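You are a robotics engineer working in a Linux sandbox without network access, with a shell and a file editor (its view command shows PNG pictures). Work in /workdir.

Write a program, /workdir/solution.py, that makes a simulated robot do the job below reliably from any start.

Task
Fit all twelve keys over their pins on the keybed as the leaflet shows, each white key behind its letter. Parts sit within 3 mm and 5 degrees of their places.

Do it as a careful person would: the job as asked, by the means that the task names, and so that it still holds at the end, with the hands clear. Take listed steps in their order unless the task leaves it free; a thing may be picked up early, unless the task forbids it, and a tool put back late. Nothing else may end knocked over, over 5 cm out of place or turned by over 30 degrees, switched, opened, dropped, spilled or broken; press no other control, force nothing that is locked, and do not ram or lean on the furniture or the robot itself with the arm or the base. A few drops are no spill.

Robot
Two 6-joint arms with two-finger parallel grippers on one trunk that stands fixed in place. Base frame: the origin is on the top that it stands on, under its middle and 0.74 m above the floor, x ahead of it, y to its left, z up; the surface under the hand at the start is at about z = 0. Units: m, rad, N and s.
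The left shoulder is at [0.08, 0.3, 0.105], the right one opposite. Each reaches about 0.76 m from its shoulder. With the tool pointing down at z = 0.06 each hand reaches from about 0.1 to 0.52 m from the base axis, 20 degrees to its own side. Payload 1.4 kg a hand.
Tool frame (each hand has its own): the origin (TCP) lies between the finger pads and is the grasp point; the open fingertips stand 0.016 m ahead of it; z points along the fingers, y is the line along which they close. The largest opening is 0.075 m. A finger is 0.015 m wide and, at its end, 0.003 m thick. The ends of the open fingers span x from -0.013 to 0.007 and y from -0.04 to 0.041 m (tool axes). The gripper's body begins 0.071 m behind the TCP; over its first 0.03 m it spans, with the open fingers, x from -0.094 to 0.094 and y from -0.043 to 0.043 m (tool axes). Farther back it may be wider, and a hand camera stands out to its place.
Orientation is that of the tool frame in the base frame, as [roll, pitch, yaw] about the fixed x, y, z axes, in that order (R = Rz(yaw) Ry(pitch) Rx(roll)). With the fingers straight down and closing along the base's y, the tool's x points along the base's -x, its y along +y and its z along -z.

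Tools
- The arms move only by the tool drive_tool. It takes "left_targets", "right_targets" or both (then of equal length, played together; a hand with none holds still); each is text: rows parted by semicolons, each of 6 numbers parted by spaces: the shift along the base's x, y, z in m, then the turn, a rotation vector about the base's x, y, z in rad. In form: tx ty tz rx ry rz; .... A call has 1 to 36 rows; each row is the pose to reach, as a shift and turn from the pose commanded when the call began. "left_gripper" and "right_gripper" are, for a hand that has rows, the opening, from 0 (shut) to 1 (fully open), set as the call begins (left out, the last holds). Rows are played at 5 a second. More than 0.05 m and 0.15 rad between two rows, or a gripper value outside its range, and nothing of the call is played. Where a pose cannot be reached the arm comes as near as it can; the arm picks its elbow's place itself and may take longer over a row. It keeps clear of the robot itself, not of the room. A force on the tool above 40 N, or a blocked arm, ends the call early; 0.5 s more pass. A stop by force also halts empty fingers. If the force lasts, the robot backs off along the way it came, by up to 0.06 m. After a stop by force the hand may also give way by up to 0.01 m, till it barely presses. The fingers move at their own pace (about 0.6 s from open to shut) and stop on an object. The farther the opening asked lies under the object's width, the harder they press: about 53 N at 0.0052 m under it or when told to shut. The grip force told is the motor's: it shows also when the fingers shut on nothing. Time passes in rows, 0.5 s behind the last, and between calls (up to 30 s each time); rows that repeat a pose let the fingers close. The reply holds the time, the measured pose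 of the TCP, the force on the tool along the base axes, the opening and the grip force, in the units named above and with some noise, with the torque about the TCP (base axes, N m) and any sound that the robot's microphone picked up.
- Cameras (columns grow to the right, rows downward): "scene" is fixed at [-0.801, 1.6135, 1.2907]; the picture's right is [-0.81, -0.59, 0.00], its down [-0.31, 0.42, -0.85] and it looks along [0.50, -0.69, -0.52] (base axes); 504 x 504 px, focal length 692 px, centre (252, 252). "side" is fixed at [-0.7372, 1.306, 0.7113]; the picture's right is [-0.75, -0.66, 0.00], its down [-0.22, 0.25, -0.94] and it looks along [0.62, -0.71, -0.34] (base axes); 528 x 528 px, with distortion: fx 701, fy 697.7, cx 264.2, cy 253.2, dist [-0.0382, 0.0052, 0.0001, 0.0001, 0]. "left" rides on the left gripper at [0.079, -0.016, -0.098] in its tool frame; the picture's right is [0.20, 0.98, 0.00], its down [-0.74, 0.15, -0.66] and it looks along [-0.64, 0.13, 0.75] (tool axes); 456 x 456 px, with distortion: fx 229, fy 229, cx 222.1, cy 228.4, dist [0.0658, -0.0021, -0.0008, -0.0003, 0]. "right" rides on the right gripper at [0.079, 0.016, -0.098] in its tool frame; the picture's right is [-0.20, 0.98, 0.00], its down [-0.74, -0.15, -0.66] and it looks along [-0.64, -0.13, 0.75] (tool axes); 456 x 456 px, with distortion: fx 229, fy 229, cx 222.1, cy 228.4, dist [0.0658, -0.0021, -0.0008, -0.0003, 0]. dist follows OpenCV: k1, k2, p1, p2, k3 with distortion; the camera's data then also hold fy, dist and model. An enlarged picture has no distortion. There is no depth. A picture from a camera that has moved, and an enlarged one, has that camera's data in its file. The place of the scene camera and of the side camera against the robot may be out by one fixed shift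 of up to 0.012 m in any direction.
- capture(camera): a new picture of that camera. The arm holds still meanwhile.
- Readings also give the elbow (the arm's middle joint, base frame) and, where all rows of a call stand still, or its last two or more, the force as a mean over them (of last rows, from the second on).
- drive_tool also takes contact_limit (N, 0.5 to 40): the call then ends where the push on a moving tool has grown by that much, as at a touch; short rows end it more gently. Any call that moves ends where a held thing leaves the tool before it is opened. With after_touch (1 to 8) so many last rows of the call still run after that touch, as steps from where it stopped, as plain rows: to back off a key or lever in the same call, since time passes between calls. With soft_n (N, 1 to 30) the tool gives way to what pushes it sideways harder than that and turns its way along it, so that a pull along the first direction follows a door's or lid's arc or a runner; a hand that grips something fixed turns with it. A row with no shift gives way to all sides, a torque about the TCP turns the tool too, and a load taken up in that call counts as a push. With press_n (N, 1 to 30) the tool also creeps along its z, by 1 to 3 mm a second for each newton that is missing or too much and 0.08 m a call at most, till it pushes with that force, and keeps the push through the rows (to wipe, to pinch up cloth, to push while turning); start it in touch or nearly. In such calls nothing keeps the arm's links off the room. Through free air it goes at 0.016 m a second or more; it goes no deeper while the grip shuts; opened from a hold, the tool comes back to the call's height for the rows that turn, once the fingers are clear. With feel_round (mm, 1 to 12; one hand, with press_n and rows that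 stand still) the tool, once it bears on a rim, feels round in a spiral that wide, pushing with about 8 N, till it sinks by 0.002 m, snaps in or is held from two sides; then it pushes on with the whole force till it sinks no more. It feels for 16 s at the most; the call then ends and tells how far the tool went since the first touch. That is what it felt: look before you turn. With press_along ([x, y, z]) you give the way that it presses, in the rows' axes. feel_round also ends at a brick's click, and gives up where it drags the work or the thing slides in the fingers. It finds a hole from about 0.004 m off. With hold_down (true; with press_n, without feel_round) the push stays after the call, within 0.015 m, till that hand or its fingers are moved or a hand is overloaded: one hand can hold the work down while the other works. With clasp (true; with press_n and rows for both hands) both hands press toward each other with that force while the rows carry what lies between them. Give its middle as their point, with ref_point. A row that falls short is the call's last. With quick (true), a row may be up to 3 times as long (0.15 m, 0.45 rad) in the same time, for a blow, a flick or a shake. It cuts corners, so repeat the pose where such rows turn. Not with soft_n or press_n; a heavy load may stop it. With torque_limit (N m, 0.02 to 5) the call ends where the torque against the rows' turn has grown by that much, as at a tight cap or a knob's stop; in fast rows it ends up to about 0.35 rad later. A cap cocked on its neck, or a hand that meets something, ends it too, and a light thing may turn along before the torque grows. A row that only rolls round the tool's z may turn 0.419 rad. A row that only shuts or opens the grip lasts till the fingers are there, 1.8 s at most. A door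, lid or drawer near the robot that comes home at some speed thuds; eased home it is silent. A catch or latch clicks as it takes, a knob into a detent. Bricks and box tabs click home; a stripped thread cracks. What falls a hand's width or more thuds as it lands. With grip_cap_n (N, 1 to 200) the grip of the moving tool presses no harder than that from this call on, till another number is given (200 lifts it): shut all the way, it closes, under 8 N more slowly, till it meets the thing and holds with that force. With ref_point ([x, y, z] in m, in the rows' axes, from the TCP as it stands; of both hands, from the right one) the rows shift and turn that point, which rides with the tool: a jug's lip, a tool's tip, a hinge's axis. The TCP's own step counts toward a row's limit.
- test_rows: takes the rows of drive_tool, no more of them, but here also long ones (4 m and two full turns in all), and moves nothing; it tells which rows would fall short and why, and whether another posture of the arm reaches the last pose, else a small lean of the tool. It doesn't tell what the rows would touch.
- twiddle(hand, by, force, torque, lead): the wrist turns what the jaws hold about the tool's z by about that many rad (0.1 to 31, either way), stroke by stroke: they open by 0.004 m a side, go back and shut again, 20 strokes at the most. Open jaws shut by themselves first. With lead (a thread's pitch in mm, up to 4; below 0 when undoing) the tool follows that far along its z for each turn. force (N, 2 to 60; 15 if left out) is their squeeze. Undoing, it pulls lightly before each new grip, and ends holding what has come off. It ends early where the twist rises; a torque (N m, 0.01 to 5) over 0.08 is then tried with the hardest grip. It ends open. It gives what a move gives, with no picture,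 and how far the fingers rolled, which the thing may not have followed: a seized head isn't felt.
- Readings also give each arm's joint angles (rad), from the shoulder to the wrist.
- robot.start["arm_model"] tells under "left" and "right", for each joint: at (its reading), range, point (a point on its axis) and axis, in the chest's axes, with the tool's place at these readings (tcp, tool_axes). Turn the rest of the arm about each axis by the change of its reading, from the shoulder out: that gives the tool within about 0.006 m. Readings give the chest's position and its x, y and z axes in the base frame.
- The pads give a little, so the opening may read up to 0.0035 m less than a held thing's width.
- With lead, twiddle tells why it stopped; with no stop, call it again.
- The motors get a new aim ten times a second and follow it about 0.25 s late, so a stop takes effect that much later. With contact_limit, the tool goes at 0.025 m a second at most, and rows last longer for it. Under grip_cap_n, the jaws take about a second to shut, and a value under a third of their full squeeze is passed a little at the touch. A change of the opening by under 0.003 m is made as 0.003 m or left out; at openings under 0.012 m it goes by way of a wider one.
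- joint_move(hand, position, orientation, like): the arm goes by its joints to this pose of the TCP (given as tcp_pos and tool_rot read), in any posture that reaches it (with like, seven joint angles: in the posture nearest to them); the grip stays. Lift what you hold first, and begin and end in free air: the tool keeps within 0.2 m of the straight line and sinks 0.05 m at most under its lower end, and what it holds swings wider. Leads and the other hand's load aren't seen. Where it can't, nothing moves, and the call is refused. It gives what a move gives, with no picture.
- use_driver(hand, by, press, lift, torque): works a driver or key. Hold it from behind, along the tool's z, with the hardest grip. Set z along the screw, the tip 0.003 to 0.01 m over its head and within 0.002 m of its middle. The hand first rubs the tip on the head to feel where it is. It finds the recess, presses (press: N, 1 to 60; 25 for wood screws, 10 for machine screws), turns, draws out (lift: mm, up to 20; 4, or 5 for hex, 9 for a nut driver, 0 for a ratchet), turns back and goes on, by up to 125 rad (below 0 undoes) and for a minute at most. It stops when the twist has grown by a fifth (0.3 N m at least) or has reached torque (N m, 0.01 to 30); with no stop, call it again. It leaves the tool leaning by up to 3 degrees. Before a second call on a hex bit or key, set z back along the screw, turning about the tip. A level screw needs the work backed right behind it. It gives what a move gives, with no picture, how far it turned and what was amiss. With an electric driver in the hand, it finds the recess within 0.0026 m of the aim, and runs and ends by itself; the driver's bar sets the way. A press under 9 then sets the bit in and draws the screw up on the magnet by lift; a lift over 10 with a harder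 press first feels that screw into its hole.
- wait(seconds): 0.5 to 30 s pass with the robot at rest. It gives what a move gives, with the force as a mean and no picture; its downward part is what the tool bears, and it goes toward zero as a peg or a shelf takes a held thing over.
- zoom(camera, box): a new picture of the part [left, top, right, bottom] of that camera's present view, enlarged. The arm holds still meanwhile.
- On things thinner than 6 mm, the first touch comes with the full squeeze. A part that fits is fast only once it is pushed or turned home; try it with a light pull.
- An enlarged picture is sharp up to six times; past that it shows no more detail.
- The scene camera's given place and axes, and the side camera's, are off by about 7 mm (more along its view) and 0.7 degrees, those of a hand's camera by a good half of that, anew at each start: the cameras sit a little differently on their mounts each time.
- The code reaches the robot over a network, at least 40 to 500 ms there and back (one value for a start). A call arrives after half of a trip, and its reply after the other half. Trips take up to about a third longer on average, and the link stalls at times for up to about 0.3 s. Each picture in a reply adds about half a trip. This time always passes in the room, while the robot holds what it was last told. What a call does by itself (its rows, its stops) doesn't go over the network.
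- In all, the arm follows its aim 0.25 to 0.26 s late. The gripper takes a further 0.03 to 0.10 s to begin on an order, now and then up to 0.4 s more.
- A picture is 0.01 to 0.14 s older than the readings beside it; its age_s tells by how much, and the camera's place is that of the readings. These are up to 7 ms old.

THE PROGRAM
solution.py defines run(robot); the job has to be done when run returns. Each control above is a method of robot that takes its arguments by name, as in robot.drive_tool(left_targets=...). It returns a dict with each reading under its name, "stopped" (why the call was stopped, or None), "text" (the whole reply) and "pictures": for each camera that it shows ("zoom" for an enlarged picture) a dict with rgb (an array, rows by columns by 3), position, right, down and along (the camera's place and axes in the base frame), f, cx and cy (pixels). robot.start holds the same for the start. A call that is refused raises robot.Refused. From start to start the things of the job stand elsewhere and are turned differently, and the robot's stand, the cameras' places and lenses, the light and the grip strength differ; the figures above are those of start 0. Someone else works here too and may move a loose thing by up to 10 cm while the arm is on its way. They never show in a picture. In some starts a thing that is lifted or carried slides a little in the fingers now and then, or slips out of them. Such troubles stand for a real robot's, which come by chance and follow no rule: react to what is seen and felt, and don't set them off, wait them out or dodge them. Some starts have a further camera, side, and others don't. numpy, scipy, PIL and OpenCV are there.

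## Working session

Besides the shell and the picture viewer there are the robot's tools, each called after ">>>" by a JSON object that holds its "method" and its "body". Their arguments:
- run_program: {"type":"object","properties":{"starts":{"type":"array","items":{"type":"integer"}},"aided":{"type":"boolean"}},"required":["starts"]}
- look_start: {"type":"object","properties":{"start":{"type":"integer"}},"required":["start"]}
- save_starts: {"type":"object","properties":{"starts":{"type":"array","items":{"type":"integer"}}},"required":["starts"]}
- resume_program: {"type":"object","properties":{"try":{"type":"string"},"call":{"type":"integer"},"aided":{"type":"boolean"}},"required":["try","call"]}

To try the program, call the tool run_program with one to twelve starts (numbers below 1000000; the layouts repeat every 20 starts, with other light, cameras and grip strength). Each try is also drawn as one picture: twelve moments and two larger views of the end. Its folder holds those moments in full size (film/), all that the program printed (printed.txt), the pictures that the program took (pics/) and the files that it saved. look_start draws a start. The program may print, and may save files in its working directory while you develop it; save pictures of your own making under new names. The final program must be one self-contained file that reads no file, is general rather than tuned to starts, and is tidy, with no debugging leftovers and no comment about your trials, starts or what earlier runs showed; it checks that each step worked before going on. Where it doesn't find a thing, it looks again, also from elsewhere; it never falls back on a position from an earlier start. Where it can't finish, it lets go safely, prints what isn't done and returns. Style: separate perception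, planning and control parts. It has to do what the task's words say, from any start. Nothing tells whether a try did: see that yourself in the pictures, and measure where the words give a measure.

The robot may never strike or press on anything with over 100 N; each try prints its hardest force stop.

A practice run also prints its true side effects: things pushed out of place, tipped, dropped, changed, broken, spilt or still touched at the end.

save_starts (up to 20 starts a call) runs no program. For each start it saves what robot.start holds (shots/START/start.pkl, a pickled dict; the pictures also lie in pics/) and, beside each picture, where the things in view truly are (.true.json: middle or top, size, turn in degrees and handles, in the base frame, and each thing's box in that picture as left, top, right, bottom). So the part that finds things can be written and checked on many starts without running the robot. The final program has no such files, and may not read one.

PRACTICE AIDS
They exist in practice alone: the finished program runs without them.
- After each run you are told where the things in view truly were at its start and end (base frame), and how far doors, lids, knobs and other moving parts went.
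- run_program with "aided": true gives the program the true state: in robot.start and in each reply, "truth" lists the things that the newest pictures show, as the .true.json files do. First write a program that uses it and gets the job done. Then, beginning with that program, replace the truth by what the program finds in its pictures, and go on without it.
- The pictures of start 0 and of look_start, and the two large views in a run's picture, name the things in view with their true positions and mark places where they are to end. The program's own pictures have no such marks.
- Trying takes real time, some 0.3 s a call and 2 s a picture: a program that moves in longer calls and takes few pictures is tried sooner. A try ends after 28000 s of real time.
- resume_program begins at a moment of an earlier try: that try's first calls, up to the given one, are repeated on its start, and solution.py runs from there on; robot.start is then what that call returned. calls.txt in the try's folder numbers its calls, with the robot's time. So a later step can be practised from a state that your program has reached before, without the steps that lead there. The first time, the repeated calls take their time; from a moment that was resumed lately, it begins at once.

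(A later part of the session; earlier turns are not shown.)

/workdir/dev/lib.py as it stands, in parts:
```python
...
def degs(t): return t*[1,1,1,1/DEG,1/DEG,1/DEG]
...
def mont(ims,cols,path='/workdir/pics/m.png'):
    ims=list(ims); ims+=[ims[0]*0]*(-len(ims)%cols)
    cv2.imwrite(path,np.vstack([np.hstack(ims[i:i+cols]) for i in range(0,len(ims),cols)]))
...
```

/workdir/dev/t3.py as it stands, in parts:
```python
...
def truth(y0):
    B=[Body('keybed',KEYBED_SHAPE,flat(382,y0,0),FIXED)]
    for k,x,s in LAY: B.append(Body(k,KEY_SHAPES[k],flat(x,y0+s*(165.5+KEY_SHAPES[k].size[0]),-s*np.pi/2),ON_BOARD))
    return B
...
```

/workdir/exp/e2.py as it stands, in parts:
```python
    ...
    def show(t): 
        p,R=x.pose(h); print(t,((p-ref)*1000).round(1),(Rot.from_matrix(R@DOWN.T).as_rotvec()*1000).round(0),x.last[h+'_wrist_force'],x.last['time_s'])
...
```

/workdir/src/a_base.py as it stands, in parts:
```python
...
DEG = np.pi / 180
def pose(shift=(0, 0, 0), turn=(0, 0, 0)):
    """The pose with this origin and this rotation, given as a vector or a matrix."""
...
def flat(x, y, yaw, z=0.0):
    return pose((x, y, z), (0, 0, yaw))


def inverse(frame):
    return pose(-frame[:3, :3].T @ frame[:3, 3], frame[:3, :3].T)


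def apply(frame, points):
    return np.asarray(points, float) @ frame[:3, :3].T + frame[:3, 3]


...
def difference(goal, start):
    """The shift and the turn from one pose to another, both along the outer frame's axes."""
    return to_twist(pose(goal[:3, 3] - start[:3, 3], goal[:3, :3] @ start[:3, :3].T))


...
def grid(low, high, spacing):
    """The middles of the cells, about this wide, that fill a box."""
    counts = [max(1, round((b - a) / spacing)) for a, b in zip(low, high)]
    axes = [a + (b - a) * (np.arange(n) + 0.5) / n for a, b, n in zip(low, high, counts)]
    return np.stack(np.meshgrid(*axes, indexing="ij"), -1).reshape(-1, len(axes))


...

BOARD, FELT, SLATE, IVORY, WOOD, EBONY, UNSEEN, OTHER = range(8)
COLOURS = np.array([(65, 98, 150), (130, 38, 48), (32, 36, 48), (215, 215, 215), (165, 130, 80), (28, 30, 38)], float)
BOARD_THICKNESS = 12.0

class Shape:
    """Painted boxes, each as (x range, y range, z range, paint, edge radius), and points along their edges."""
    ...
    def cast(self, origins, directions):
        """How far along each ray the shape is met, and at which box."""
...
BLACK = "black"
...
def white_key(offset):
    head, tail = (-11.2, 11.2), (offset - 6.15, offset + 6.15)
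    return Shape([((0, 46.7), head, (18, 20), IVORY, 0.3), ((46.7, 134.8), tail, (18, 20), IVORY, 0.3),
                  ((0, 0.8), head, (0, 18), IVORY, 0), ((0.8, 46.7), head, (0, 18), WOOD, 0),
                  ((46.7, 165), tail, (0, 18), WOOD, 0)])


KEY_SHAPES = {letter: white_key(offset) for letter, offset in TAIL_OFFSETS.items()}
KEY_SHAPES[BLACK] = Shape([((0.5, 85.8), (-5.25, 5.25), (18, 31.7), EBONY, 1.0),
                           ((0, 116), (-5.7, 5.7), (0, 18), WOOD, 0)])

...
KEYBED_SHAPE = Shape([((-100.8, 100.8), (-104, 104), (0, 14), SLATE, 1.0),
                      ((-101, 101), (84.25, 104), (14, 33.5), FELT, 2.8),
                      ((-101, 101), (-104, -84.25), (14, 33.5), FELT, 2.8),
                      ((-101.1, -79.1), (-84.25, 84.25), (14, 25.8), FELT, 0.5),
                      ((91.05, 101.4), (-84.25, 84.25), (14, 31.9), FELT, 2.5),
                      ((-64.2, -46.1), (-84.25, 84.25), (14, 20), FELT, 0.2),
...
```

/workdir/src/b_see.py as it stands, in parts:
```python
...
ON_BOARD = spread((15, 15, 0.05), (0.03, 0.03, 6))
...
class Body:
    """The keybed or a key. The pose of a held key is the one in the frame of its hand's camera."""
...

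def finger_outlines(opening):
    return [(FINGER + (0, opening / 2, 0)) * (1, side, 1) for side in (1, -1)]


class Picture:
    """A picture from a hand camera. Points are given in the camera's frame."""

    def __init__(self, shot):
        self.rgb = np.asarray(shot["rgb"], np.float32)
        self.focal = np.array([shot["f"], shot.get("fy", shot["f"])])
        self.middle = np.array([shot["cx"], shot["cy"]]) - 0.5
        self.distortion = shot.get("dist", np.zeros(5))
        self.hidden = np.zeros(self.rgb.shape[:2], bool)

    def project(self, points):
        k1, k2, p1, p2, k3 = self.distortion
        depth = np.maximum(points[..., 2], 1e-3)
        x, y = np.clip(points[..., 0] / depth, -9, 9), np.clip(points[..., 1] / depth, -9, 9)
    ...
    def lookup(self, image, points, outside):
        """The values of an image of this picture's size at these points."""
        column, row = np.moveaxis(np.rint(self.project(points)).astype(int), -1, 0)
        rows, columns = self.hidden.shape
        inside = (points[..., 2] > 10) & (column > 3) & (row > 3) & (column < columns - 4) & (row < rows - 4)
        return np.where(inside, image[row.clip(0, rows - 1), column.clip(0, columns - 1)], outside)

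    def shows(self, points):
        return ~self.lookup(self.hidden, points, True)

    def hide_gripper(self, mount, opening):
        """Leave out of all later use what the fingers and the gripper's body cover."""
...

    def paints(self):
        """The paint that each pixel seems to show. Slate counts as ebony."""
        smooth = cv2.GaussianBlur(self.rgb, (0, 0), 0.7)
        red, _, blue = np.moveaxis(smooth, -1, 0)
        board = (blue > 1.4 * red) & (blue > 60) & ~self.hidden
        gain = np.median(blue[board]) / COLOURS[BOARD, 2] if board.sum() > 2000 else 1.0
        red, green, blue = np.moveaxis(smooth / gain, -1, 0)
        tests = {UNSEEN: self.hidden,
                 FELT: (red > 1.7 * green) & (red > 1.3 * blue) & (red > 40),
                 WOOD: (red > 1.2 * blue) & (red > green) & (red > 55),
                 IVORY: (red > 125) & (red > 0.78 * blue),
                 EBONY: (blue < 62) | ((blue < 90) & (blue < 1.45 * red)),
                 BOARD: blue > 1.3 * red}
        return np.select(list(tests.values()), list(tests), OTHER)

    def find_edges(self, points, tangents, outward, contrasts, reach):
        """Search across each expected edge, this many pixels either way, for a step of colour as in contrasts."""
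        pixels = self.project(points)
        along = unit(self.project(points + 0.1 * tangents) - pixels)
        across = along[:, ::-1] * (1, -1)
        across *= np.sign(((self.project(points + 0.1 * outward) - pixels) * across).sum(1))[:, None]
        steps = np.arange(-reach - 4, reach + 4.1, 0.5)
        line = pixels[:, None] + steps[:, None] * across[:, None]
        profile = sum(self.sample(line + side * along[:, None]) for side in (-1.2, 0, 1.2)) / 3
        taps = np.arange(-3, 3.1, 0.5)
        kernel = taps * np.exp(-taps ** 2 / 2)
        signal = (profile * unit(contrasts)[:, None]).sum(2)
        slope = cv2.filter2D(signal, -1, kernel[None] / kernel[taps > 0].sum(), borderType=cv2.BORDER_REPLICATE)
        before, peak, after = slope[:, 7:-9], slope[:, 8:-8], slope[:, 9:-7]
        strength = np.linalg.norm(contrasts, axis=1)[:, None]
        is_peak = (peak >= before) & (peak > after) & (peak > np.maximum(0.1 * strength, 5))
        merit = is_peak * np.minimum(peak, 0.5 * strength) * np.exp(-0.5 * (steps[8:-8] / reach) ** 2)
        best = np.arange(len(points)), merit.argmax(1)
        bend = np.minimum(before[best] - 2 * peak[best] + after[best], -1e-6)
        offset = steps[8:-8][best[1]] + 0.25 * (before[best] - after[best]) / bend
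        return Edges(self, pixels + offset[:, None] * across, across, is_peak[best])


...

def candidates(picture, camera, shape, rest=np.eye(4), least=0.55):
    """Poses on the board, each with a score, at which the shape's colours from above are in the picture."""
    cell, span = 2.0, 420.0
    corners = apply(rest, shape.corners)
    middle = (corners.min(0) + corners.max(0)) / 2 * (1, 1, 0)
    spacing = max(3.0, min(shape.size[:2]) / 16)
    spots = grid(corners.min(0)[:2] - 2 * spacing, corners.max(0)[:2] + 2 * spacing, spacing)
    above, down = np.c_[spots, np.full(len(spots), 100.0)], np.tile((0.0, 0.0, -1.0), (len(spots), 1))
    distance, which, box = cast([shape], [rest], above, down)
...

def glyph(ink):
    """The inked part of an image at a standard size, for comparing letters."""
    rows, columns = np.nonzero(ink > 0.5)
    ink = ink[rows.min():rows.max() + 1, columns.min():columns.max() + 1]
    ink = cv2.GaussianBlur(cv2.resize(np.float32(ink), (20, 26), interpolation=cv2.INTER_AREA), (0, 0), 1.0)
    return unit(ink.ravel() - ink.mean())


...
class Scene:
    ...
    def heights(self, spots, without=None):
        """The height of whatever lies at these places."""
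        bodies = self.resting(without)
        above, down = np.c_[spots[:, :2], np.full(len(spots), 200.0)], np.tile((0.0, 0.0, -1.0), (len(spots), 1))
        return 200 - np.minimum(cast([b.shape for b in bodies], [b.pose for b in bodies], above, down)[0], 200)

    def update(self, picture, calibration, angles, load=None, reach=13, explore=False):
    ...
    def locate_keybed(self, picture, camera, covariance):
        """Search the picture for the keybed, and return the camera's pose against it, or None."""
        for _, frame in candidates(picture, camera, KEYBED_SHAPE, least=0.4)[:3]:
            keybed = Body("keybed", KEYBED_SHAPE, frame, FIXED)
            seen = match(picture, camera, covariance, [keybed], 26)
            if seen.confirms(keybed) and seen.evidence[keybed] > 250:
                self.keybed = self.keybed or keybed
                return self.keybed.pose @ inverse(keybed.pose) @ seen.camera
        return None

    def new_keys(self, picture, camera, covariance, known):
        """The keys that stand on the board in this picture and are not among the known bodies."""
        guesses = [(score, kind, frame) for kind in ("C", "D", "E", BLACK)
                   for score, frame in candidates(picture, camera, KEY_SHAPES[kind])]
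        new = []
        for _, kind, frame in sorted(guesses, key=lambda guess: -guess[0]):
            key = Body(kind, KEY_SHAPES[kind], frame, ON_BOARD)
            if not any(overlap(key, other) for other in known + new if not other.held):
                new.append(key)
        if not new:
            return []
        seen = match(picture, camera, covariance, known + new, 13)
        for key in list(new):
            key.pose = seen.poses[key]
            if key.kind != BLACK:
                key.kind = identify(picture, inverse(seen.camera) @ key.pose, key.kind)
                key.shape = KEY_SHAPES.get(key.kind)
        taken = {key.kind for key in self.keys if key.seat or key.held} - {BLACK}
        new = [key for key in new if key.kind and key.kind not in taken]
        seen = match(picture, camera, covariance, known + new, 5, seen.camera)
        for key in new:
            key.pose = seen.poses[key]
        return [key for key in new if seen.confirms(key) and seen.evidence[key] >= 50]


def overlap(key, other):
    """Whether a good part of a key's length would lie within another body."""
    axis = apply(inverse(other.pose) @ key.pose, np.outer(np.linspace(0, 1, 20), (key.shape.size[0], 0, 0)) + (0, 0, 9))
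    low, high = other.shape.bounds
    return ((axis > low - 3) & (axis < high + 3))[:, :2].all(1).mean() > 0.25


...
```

View /workdir/pics/m.png

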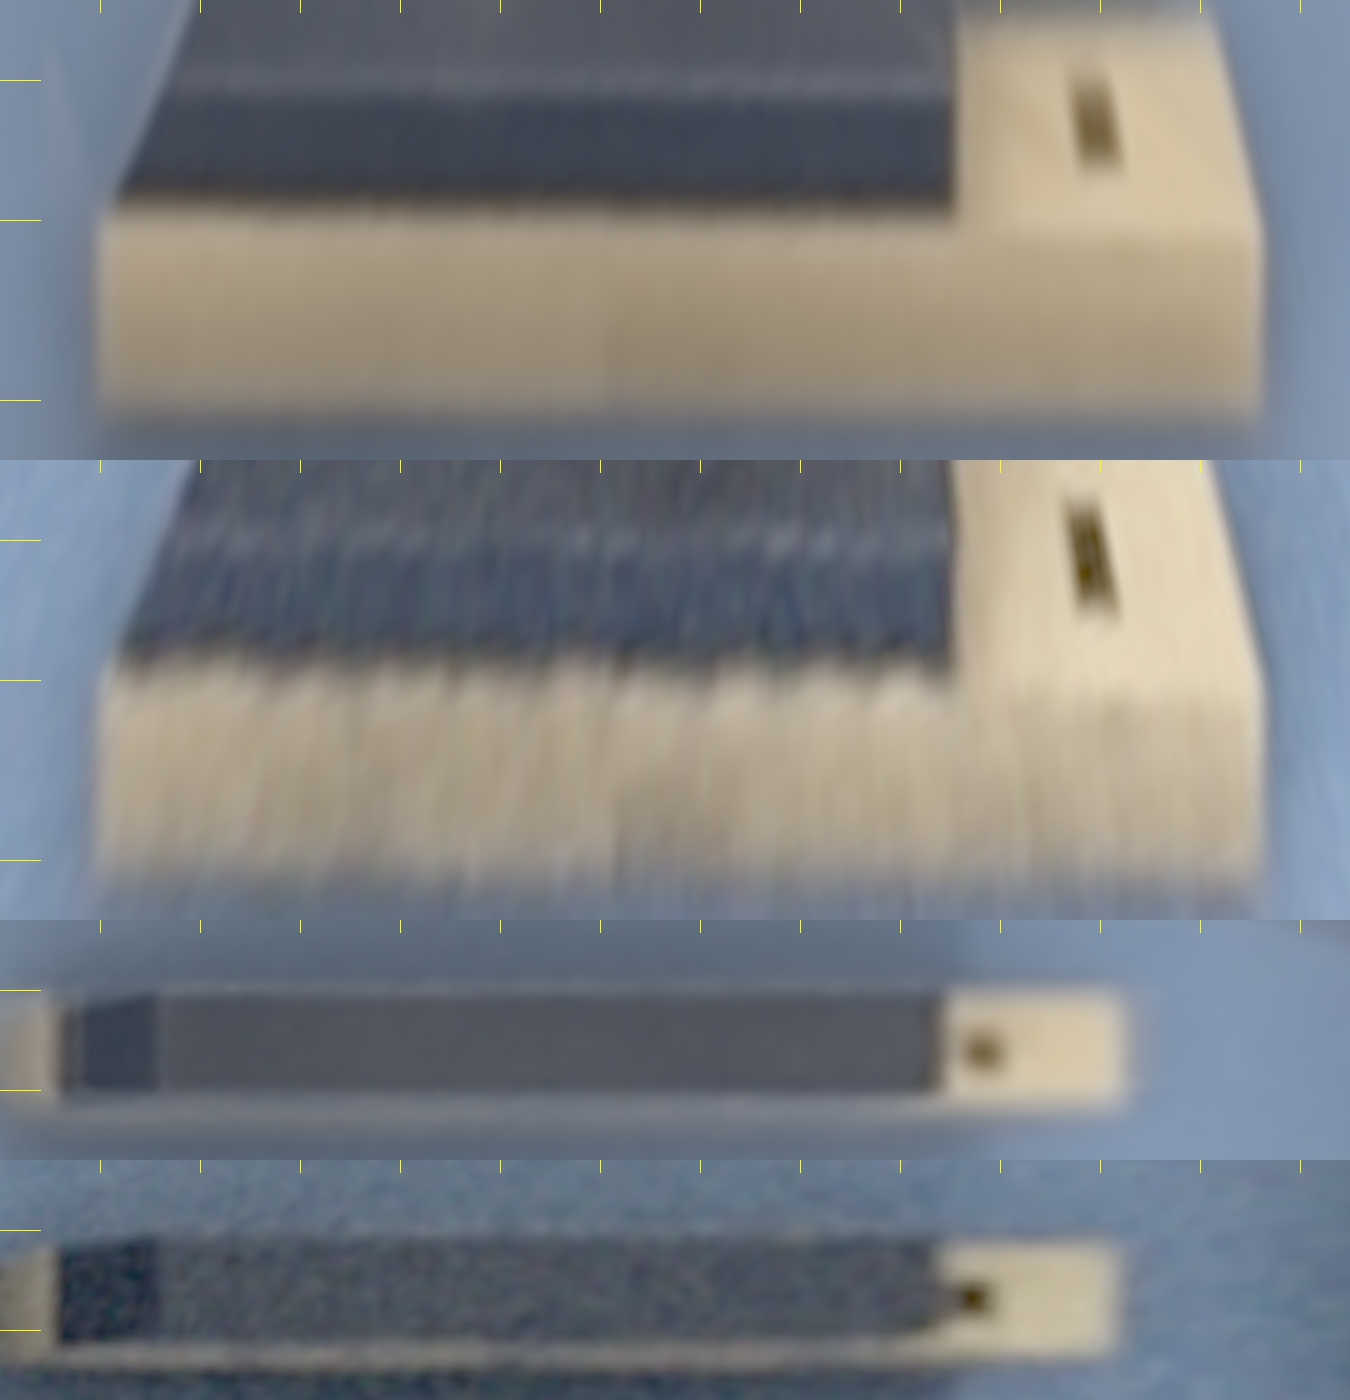

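```bash
cd /workdir && cp -r src /tmp/src_bak0 && python - <<'E'
import re
a=open('src/a_base.py').read()
a=a.replace('''BOARD, FELT, SLATE, IVORY, WOOD, EBONY, UNSEEN, OTHER = range(8)
COLOURS = np.array([(65, 98, 150), (130, 38, 48), (32, 36, 48), (215, 215, 215), (165, 130, 80), (28, 30, 38)], float)
''','''BOARD, FELT, IVORY, SHADED_IVORY, WOOD, EBONY, UNSEEN, OTHER = range(8)
COLOURS = np.array([(65, 98, 150), (105, 44, 56), (200, 228, 252), (100, 118, 138), (130, 126, 100), (24, 30, 42)], float)
''')
a=a.replace('''    return Shape([((0, 46.7), head, (18, 20), IVORY, 0.3), ((46.7, 134.8), tail, (18, 20), IVORY, 0.3),
                  ((0, 0.8), head, (0, 18), IVORY, 0), ((0.8, 46.7), head, (0, 18), WOOD, 0),
                  ((46.7, 165), tail, (0, 18), WOOD, 0)])
''','''    return Shape([((0.01, 46.7), head, (19.3, 20), IVORY, 0), ((46.7, 134.8), tail, (19.3, 20), IVORY, 0),
                  ((0, 0.8), head, (0, 19.99), SHADED_IVORY, 0), ((0.8, 46.7), head, (0, 19.3), WOOD, 0),
                  ((46.7, 134.8), tail, (0, 19.3), WOOD, 0), ((134.8, 165), tail, (0, 18), WOOD, 0)])
''')
a=a.replace('''Shape([((0.5, 85.8), (-5.25, 5.25), (18, 31.7), EBONY, 1.0),
''','''Shape([((5.5, 85.8), (-5.15, 5.15), (18, 31.7), EBONY, 0.8),
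                           ((1, 5.5), (-5.15, 5.15), (18, 21.5), EBONY, 0),
''')
a=a.replace('SLATE','EBONY')
open('src/a_base.py','w').write(a)

b=open('src/b_see.py').read()
b=b.replace('''    """A picture from a hand camera. Points are given in the camera's frame."""

    def __init__(self, shot):
        self.rgb = np.asarray(shot["rgb"], np.float32)
''','''    """A picture from a hand camera, with its colours balanced on the board. Points are given in the camera's frame."""

    def __init__(self, shot):
        self.rgb = np.array(shot["rgb"], np.float32)
        board = self.rgb[(self.rgb[..., 2] > 1.4 * self.rgb[..., 0]) & (self.rgb[..., 2] > 60)]
        if len(board) > 2000:
            self.rgb *= np.float32(COLOURS[BOARD] / np.median(board, axis=0))
''')
i=b.index('    def paints(self):'); j=b.index('    def find_edges')
b=b[:i]+'''    def paints(self):
        """The paint that each pixel seems to show."""
        red, green, blue = np.moveaxis(cv2.GaussianBlur(self.rgb, (0, 0), 0.7), -1, 0)
        tests = {UNSEEN: self.hidden,
                 FELT: (red > 1.55 * green) & (red > 35),
                 WOOD: (red > blue) & (red > 35),
                 IVORY: (red > 120) & (red > 0.7 * blue),
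                 EBONY: (blue < 48) | ((blue < 100) & (red > 0.49 * blue)),
                 BOARD: red < 0.52 * blue}
        return np.select(list(tests.values()), list(tests), OTHER).astype(np.uint8)

'''+b[j:]
i=b.index('def candidates('); j=b.index('def glyph(')
b=b[:i]+'''class Template:
    """A shape, lying on one of its sides, as the colours that it shows from above and a ring of spots around it."""

    def __init__(self, shape, rest, marker):
        corners = apply(rest, shape.corners)
        self.spacing = max(3.0, min(shape.size[:2]) / 16)
        spots = grid(corners.min(0)[:2] - 3 * self.spacing, corners.max(0)[:2] + 3 * self.spacing, self.spacing)
        distance, which, box = cast_down([shape], [rest], spots)
        inside = which == 0
        gaps = np.linalg.norm(spots[:, None] - spots[inside], axis=2)
        nearest = np.nonzero(inside)[0][gaps.argmin(1)]
        paint, height = shape.paint[box[nearest]], np.rint(distance[nearest])
        members = [np.nonzero(inside & (paint == kind))[0] for kind in np.unique(paint[inside])]
        members = [group for group in members if len(group) > 8]
        marked = np.nonzero(inside & (paint == marker))[0]
        core = marked[np.linalg.norm(spots[marked] - spots[marked[len(marked) * 3 // 4]] * (1, 0), axis=1).argmin()]
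        members.append(np.nonzero(np.abs(gaps.min(1) - 2 * self.spacing) < self.spacing / 2)[0])
        used = np.concatenate([group[np.linspace(0, len(group) - 1, 29).astype(int)] for group in members])
        self.spots, self.inside, self.paint, self.height = spots[used] - spots[core], inside[used], paint[used], height[used]
        self.marker, self.marker_height = marker, height[core]
        self.rest = pose(np.r_[-spots[core], 0]) @ rest


class TopView:
    """The paints of a picture, laid out on level planes at any height over the board."""
    CELL, SPAN, MARGIN = 2.0, 560.0, 130

    def __init__(self, picture, camera, known):
        self.picture, self.camera, self.planes = picture, camera, {}
        self.paints = picture.paints()
        for body in known:
            frame = body.pose if body.held else inverse(camera) @ body.pose
            for corners in apply(frame, body.shape.corners).reshape(-1, 8, 3):
                if corners[:, 2].min() > 20:
                    cv2.fillConvexPoly(self.paints, cv2.convexHull(np.int32(np.rint(picture.project(corners)))), OTHER)
        self.origin = camera[:2, 3] + camera[:2, 2] * 150 - self.SPAN / 2
        self.cells = np.moveaxis(np.mgrid[0:self.SPAN:self.CELL, 0:self.SPAN:self.CELL], 0, -1) + self.origin

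    def plane(self, height):
        if height not in self.planes:
            points = apply(inverse(self.camera), np.insert(self.cells, 2, height, axis=2))
            self.planes[height] = np.pad(self.picture.lookup(self.paints, points, UNSEEN), self.MARGIN,
                                         constant_values=UNSEEN)
        return self.planes[height]

    def candidates(self, template, least):
        """Poses on the board, each with a score, at which the picture has the template's colours."""
        stride = max(1, int(template.spacing / 2 / self.CELL))
        places = np.argwhere(self.plane(template.marker_height)[::stride, ::stride] == template.marker) * stride
        places = places[::len(places) // 3000 + 1]
        floor = self.plane(0.0)
        fits = np.array([self.plane(height) == paint if inside else
                         np.isin(self.plane(height), (BOARD, OTHER)) | np.isin(floor, (BOARD, OTHER))
                         for inside, paint, height in zip(template.inside, template.paint, template.height)])
        scored = []
        for yaw in np.arange(0, 360, 3) * DEG:
            offsets = np.rint(template.spots @ flat(0, 0, yaw)[:2, :2].T / self.CELL).astype(int)
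            index = (np.arange(len(offsets)) * len(floor) + offsets[:, 0]) * len(floor) + offsets[:, 1]
            hits = fits.ravel()[(places[:, :1] * len(floor) + places[:, 1:]) + index]
            shares = hits.reshape(len(places), len(offsets) // 29, 29).mean(2)
            scores = (shares.min(1) + 2 * shares.mean(1)) / 3
            scored += [(scores[i], *self.origin + (places[i] - self.MARGIN) * self.CELL, yaw)
                       for i in np.argsort(-scores)[:60] if scores[i] > least]
        chosen = []
        for score, x, y, yaw in sorted(scored, reverse=True):
            if all(np.hypot(x - other[1], y - other[2]) > 20 for other in chosen):
                chosen.append((score, x, y, yaw))
        return [(score, flat(x, y, yaw) @ template.rest) for score, x, y, yaw in chosen]


KEYBED_TEMPLATE = Template(KEYBED_SHAPE, np.eye(4), FELT)
KEY_TEMPLATES = [(kind, Template(KEY_SHAPES[kind], np.eye(4), WOOD)) for kind in ("C", "D", "E", BLACK)]


'''+b[j:]
b=b.replace('''def finger_outlines(''','''def cast_down(shapes, poses, spots):
    """Like cast, for rays that come straight down on these places, but with the heights at which they end."""
    above, down = np.c_[spots[:, :2], np.full(len(spots), 200.0)], np.tile((0.0, 0.0, -1.0), (len(spots), 1))
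    distance, which, box = cast(shapes, poses, above, down)
    return 200 - np.minimum(distance, 200), which, box


def finger_outlines(''')
b=b.replace('''        above, down = np.c_[spots[:, :2], np.full(len(spots), 200.0)], np.tile((0.0, 0.0, -1.0), (len(spots), 1))
        return 200 - np.minimum(cast([b.shape for b in bodies], [b.pose for b in bodies], above, down)[0], 200)
''','''        return cast_down([body.shape for body in bodies], [body.pose for body in bodies], spots)[0]
''')
b=b.replace('''        for _, frame in candidates(picture, camera, KEYBED_SHAPE, least=0.4)[:3]:''','''        for _, frame in TopView(picture, camera, []).candidates(KEYBED_TEMPLATE, 0.4)[:4]:''')
b=b.replace('''        guesses = [(score, kind, frame) for kind in ("C", "D", "E", BLACK)
                   for score, frame in candidates(picture, camera, KEY_SHAPES[kind])]
''','''        view = TopView(picture, camera, known)
        guesses = [(score, kind, frame) for kind, template in KEY_TEMPLATES for score, frame in view.candidates(template, 0.6)]
''')
open('src/b_see.py','w').write(b)
E
cat > dev/t7.py <<'E'
exec(open('dev/t3.py').read().split("if __name__")[0])
D=pickle.load(open('dev/gt.pkl','rb')); ims=[]
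for n,d in enumerate(D[::5]):
    p=Picture(d['pic']); p.hide_gripper(d['M'],d['op']); B=truth(d['y0']); t=time.time()
    v=TopView(p,d['cam'],B[:1]); G=sorted([(s,k,f) for k,T in KEY_TEMPLATES for s,f in v.candidates(T,.5)],key=lambda g:-g[0]); t=time.time()-t
    out=[];new=[]
    for s,k,f in G:
        b=Body(k,KEY_SHAPES[k],f,ON_BOARD)
        if any(overlap(b,o) for o in new): continue
        new.append(b)
        o=min(B[1:],key=lambda o:np.linalg.norm(o.centre-b.centre)); e=degs(difference(f,o.pose)); ok=np.linalg.norm(o.centre-b.centre)<12 and abs(e[5])<10 and (k==BLACK)==(o.kind==BLACK)
        out.append('%s%s>%s:%.2f'%('' if ok else 'FALSE ',k[:2],o.kind[:2],s)+('(%d,%d,%d)'%(e[0],e[1],e[5]) if ok else ''))
        o.found=ok or getattr(o,'found',False)
    miss=[o.kind[:2] for o in B[1:] if not getattr(o,'found',False) and p.shows(apply(inverse(d['cam'])@o.pose,o.shape.edge)).mean()>.9]
    kb=[(round(s,2),degs(difference(f,B[0].pose))[[0,1,5]].round().astype(int).tolist()) for s,f in TopView(p,d['raw'],[]).candidates(KEYBED_TEMPLATE,.4)[:2]]
    print(d['s'],d['h'][0],d['tag'],'%.1fs'%t,' '.join(out),'MISS',miss,kb if 'bed' in d['tag'] else '')
    if n<12: ims.append(np.array([(150,98,65),(40,40,200),(255,255,255),(0,0,0),(60,160,210),(0,0,0),(120,0,120),(0,160,0)],np.uint8)[p.paints()][:300])
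mont(ims,4)
E
python dev/t7.py
```

```text
0 l bed0 1.2s FALSE bl>bl:0.84 FALSE bl>bl:0.70 FALSE bl>bl:0.69 FALSE bl>bl:0.66 FALSE bl>bl:0.65 FALSE bl>bl:0.63 FALSE bl>bl:0.62 FALSE bl>A:0.62 FALSE bl>bl:0.60 FALSE bl>bl:0.60 FALSE bl>bl:0.59 FALSE bl>bl:0.59 FALSE bl>C:0.58 FALSE bl>bl:0.58 FALSE bl>bl:0.57 FALSE bl>bl:0.56 FALSE D>C:0.56 FALSE bl>bl:0.56 C>C:0.55(4,-6,-3) FALSE bl>bl:0.54 FALSE bl>bl:0.54 FALSE bl>bl:0.54 FALSE bl>bl:0.51 FALSE bl>bl:0.51 MISS ['bl'] [(np.float64(0.54), [-9, 2, -90]), (np.float64(0.52), [-22, 1, 90])]
0 l in2 1.1s D>G:0.93(1,0,0) C>C:0.85(1,0,0) bl>bl:0.82(18,0,-9) C>A:0.78(2,0,-3) FALSE bl>A:0.68 FALSE D>G:0.62 FALSE C>G:0.61 FALSE C>G:0.61 FALSE D>G:0.59 FALSE D>G:0.56 FALSE D>G:0.52 FALSE E>A:0.52 MISS [] 
0 r bed1 1.2s D>D:1.00(0,0,0) bl>bl:0.96(0,0,0) FALSE bl>bl:0.86 C>F:0.85(-1,0,0) FALSE C>bl:0.84 FALSE bl>bl:0.65 FALSE bl>bl:0.60 FALSE D>bl:0.57 FALSE bl>bl:0.56 FALSE C>bl:0.56 FALSE bl>bl:0.55 FALSE C>D:0.51 MISS [] []
0 r in3 0.9s FALSE bl>F:0.85 FALSE bl>bl:0.84 FALSE bl>bl:0.75 FALSE bl>D:0.68 FALSE bl>F:0.58 FALSE bl>B:0.57 FALSE bl>F:0.56 FALSE D>F:0.56 FALSE C>F:0.52 MISS [] 
1 l bed2 0.9s FALSE bl>bl:0.75 FALSE bl>bl:0.70 FALSE bl>bl:0.69 FALSE bl>bl:0.66 FALSE bl>bl:0.63 FALSE bl>bl:0.60 FALSE bl>A:0.58 FALSE bl>bl:0.57 FALSE bl>bl:0.57 FALSE bl>bl:0.56 FALSE bl>C:0.56 FALSE bl>C:0.53 FALSE bl>bl:0.53 FALSE bl>bl:0.50 MISS ['bl'] [(np.float64(0.46), [-44, -19, -93]), (np.float64(0.46), [-14, -34, -174])]
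1 l fw0 0.9s bl>bl:0.97(-5,1,3) D>E:0.94(1,0,-3) D>A:0.81(1,-1,-3) FALSE bl>A:0.61 FALSE bl>bl:0.60 FALSE bl>bl:0.56 FALSE D>bl:0.52 FALSE bl>A:0.50 MISS [] 
1 r in0 1.0s bl>bl:0.95(-3,-3,0) D>F:0.93(0,0,3) E>B:0.93(0,0,0) bl>bl:0.89(-7,-1,-3) bl>bl:0.83(1,2,0) FALSE bl>bl:0.82 FALSE D>bl:0.75 FALSE D>D:0.69 FALSE bl>bl:0.67 FALSE bl>bl:0.63 FALSE E>bl:0.62 FALSE E>bl:0.56 FALSE bl>bl:0.56 MISS ['D'] 
1 r fw1 1.2s bl>bl:0.87(-2,-1,0) FALSE bl>bl:0.72 FALSE D>F:0.69 FALSE bl>bl:0.66 FALSE C>F:0.60 FALSE bl>bl:0.58 FALSE D>bl:0.56 FALSE bl>bl:0.54 FALSE C>F:0.53 FALSE bl>F:0.53 FALSE bl>F:0.52 MISS ['F'] 
2 l in1 1.1s FALSE bl>bl:0.74 FALSE C>G:0.65 FALSE D>G:0.61 FALSE D>bl:0.60 FALSE E>G:0.59 FALSE bl>G:0.54 FALSE C>bl:0.53 FALSE C>G:0.53 FALSE D>G:0.51 FALSE E>G:0.51 FALSE D>G:0.50 MISS [] 
2 r bed0 0.8s D>D:1.00(0,0,0) D>B:0.95(-1,1,-3) bl>bl:0.95(-4,1,-3) FALSE bl>bl:0.66 FALSE E>D:0.62 FALSE C>F:0.54 FALSE C>D:0.52 FALSE D>D:0.51 FALSE D>bl:0.51 MISS [] [(np.float64(0.47), [-12, -6, 0]), (np.float64(0.46), [-13, 14, 3])]
2 r in2 0.6s FALSE bl>B:0.58 FALSE D>B:0.57 FALSE bl>F:0.55 FALSE C>B:0.52 FALSE bl>D:0.51 FALSE C>B:0.51 MISS [] 
3 l bed1 1.2s bl>bl:0.95(0,0,0) FALSE C>bl:0.87 FALSE bl>bl:0.86 D>G:0.80(0,-3,0) FALSE bl>bl:0.67 FALSE bl>bl:0.62 FALSE bl>bl:0.62 E>C:0.56(9,-3,0) FALSE bl>bl:0.53 FALSE D>bl:0.51 FALSE D>bl:0.50 MISS [] [(np.float64(0.63), [3, 23, 0]), (np.float64(0.59), [17, 8, -177])]
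3 l in3 1.1s C>C:0.92(0,0,0) bl>bl:0.92(0,-1,0) E>E:0.90(2,0,0) FALSE bl>bl:0.83 FALSE bl>bl:0.83 FALSE D>G:0.75 FALSE D>bl:0.73 FALSE D>G:0.72 FALSE bl>bl:0.71 bl>bl:0.69(0,-3,0) FALSE bl>C:0.68 FALSE bl>bl:0.64 FALSE D>C:0.60 FALSE bl>bl:0.59 FALSE E>G:0.57 FALSE D>A:0.57 FALSE C>bl:0.56 FALSE E>G:0.52 MISS [] 
3 r bed2 0.9s D>D:0.97(0,3,0) bl>bl:0.87(-5,3,0) E>B:0.69(-1,1,0) FALSE bl>bl:0.56 FALSE bl>bl:0.54 FALSE bl>bl:0.52 FALSE bl>B:0.51 MISS [] [(np.float64(0.42), [-24, -11, -174])]
3 r fw0 1.1s bl>bl:0.85(-1,-3,0) D>F:0.79(-8,0,0) FALSE E>D:0.76 FALSE bl>bl:0.66 FALSE bl>bl:0.65 FALSE E>D:0.64 FALSE D>B:0.57 FALSE E>bl:0.56 FALSE bl>bl:0.56 FALSE bl>bl:0.55 FALSE bl>D:0.51 FALSE bl>D:0.50 MISS ['D'] 
4 l in0 0.6s FALSE D>bl:0.71 FALSE C>bl:0.51 MISS [] 
4 l fw1 0.9s C>C:1.00(0,0,0) bl>bl:0.90(-6,0,3) FALSE bl>bl:0.87 FALSE C>G:0.76 FALSE D>G:0.73 D>A:0.70(0,3,0) FALSE D>C:0.69 FALSE E>bl:0.68 E>G:0.68(-4,3,3) FALSE D>G:0.62 FALSE bl>G:0.57 FALSE bl>G:0.56 MISS [] 
4 r in1 1.1s D>D:0.93(0,0,0) bl>bl:0.86(-2,1,0) bl>bl:0.79(1,3,0) E>B:0.78(1,3,0) D>F:0.69(0,0,3) FALSE E>bl:0.64 FALSE bl>D:0.61 FALSE C>bl:0.60 FALSE bl>D:0.58 FALSE D>bl:0.56 FALSE E>bl:0.53 FALSE E>B:0.51 FALSE C>bl:0.51 FALSE bl>D:0.51 MISS [] 
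5 l bed0 1.0s FALSE bl>bl:0.83 C>C:0.79(0,-3,0) D>G:0.72(12,-8,-5) FALSE bl>A:0.71 FALSE bl>bl:0.70 FALSE bl>C:0.68 FALSE bl>bl:0.67 FALSE bl>bl:0.65 FALSE D>C:0.61 FALSE bl>bl:0.59 FALSE bl>bl:0.59 FALSE bl>bl:0.57 FALSE bl>bl:0.57 FALSE bl>bl:0.57 FALSE bl>bl:0.56 FALSE D>bl:0.56 FALSE bl>A:0.55 FALSE D>G:0.53 FALSE D>bl:0.52 FALSE bl>bl:0.50 MISS ['bl'] [(np.float64(0.62), [-2, 5, 0]), (np.float64(0.54), [-17, 8, -84])]
5 l in2 0.8s bl>bl:0.90(4,1,0) E>A:0.89(-1,0,3) D>G:0.85(1,0,0) D>C:0.82(0,0,3) FALSE D>G:0.61 FALSE bl>G:0.61 FALSE E>A:0.57 FALSE bl>G:0.56 FALSE D>G:0.55 FALSE E>G:0.54 FALSE C>G:0.53 FALSE bl>G:0.51 MISS [] 
5 r bed1 0.7s D>D:1.00(0,0,0) bl>bl:0.96(-5,0,-3) D>B:0.75(0,2,-3) FALSE E>F:0.68 FALSE bl>bl:0.59 FALSE bl>F:0.59 FALSE D>bl:0.56 FALSE D>bl:0.54 MISS [] []
5 r in3 0.6s FALSE bl>F:0.65 FALSE bl>bl:0.59 FALSE bl>F:0.56 FALSE bl>F:0.56 FALSE C>F:0.55 MISS [] 
7 l bed2 0.8s FALSE bl>bl:0.75 FALSE bl>bl:0.74 bl>bl:0.74(0,8,9) FALSE bl>bl:0.67 FALSE bl>bl:0.65 FALSE bl>bl:0.64 FALSE bl>C:0.60 FALSE bl>bl:0.59 C>F:0.59(6,-1,3) FALSE bl>bl:0.57 FALSE bl>bl:0.56 FALSE bl>bl:0.55 FALSE bl>bl:0.54 FALSE bl>bl:0.53 FALSE bl>D:0.51 MISS [] [(np.float64(0.47), [-56, -7, 87]), (np.float64(0.44), [-42, -7, -93])]
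7 l fw0 1.0s bl>bl:0.97(0,0,0) E>E:0.91(0,2,0) D>A:0.80(-1,2,0) FALSE bl>A:0.72 D>C:0.64(0,2,0) FALSE bl>bl:0.62 FALSE bl>bl:0.59 FALSE bl>bl:0.58 FALSE bl>bl:0.57 FALSE bl>A:0.54 FALSE bl>A:0.54 MISS [] 
7 r in0 1.2s C>F:0.95(0,0,0) bl>bl:0.91(0,-2,3) bl>bl:0.86(0,0,0) FALSE bl>bl:0.84 C>D:0.72(-3,-6,-3) FALSE bl>bl:0.66 E>B:0.65(0,0,0) FALSE bl>bl:0.64 FALSE E>bl:0.61 FALSE D>F:0.53 FALSE E>D:0.52 FALSE E>D:0.52 FALSE E>bl:0.51 MISS [] 
7 r fw1 1.2s bl>bl:0.92(-1,-2,3) C>F:0.84(0,-4,0) FALSE bl>bl:0.63 FALSE bl>bl:0.61 FALSE D>bl:0.56 FALSE bl>bl:0.56 FALSE bl>bl:0.54 FALSE bl>F:0.51 FALSE bl>F:0.51 FALSE E>bl:0.50 MISS [] 
8 l in1 1.2s FALSE bl>bl:0.71 FALSE C>G:0.66 FALSE D>G:0.64 FALSE E>G:0.64 bl>bl:0.62(10,-5,-5) FALSE E>G:0.55 FALSE D>G:0.54 FALSE bl>G:0.52 FALSE C>bl:0.52 FALSE bl>C:0.52 FALSE D>G:0.51 MISS [] 
8 r bed0 0.6s D>D:0.98(0,0,0) E>B:0.96(-1,0,0) bl>bl:0.86(0,-2,0) FALSE bl>D:0.65 FALSE bl>bl:0.63 FALSE E>D:0.59 FALSE E>D:0.52 FALSE C>F:0.52 MISS [] [(np.float64(0.47), [10, 15, -6]), (np.float64(0.47), [12, -14, -12])]
8 r in2 0.6s FALSE bl>B:0.73 FALSE E>B:0.62 FALSE D>B:0.62 FALSE D>B:0.58 FALSE bl>D:0.57 FALSE E>B:0.52 MISS [] 
```

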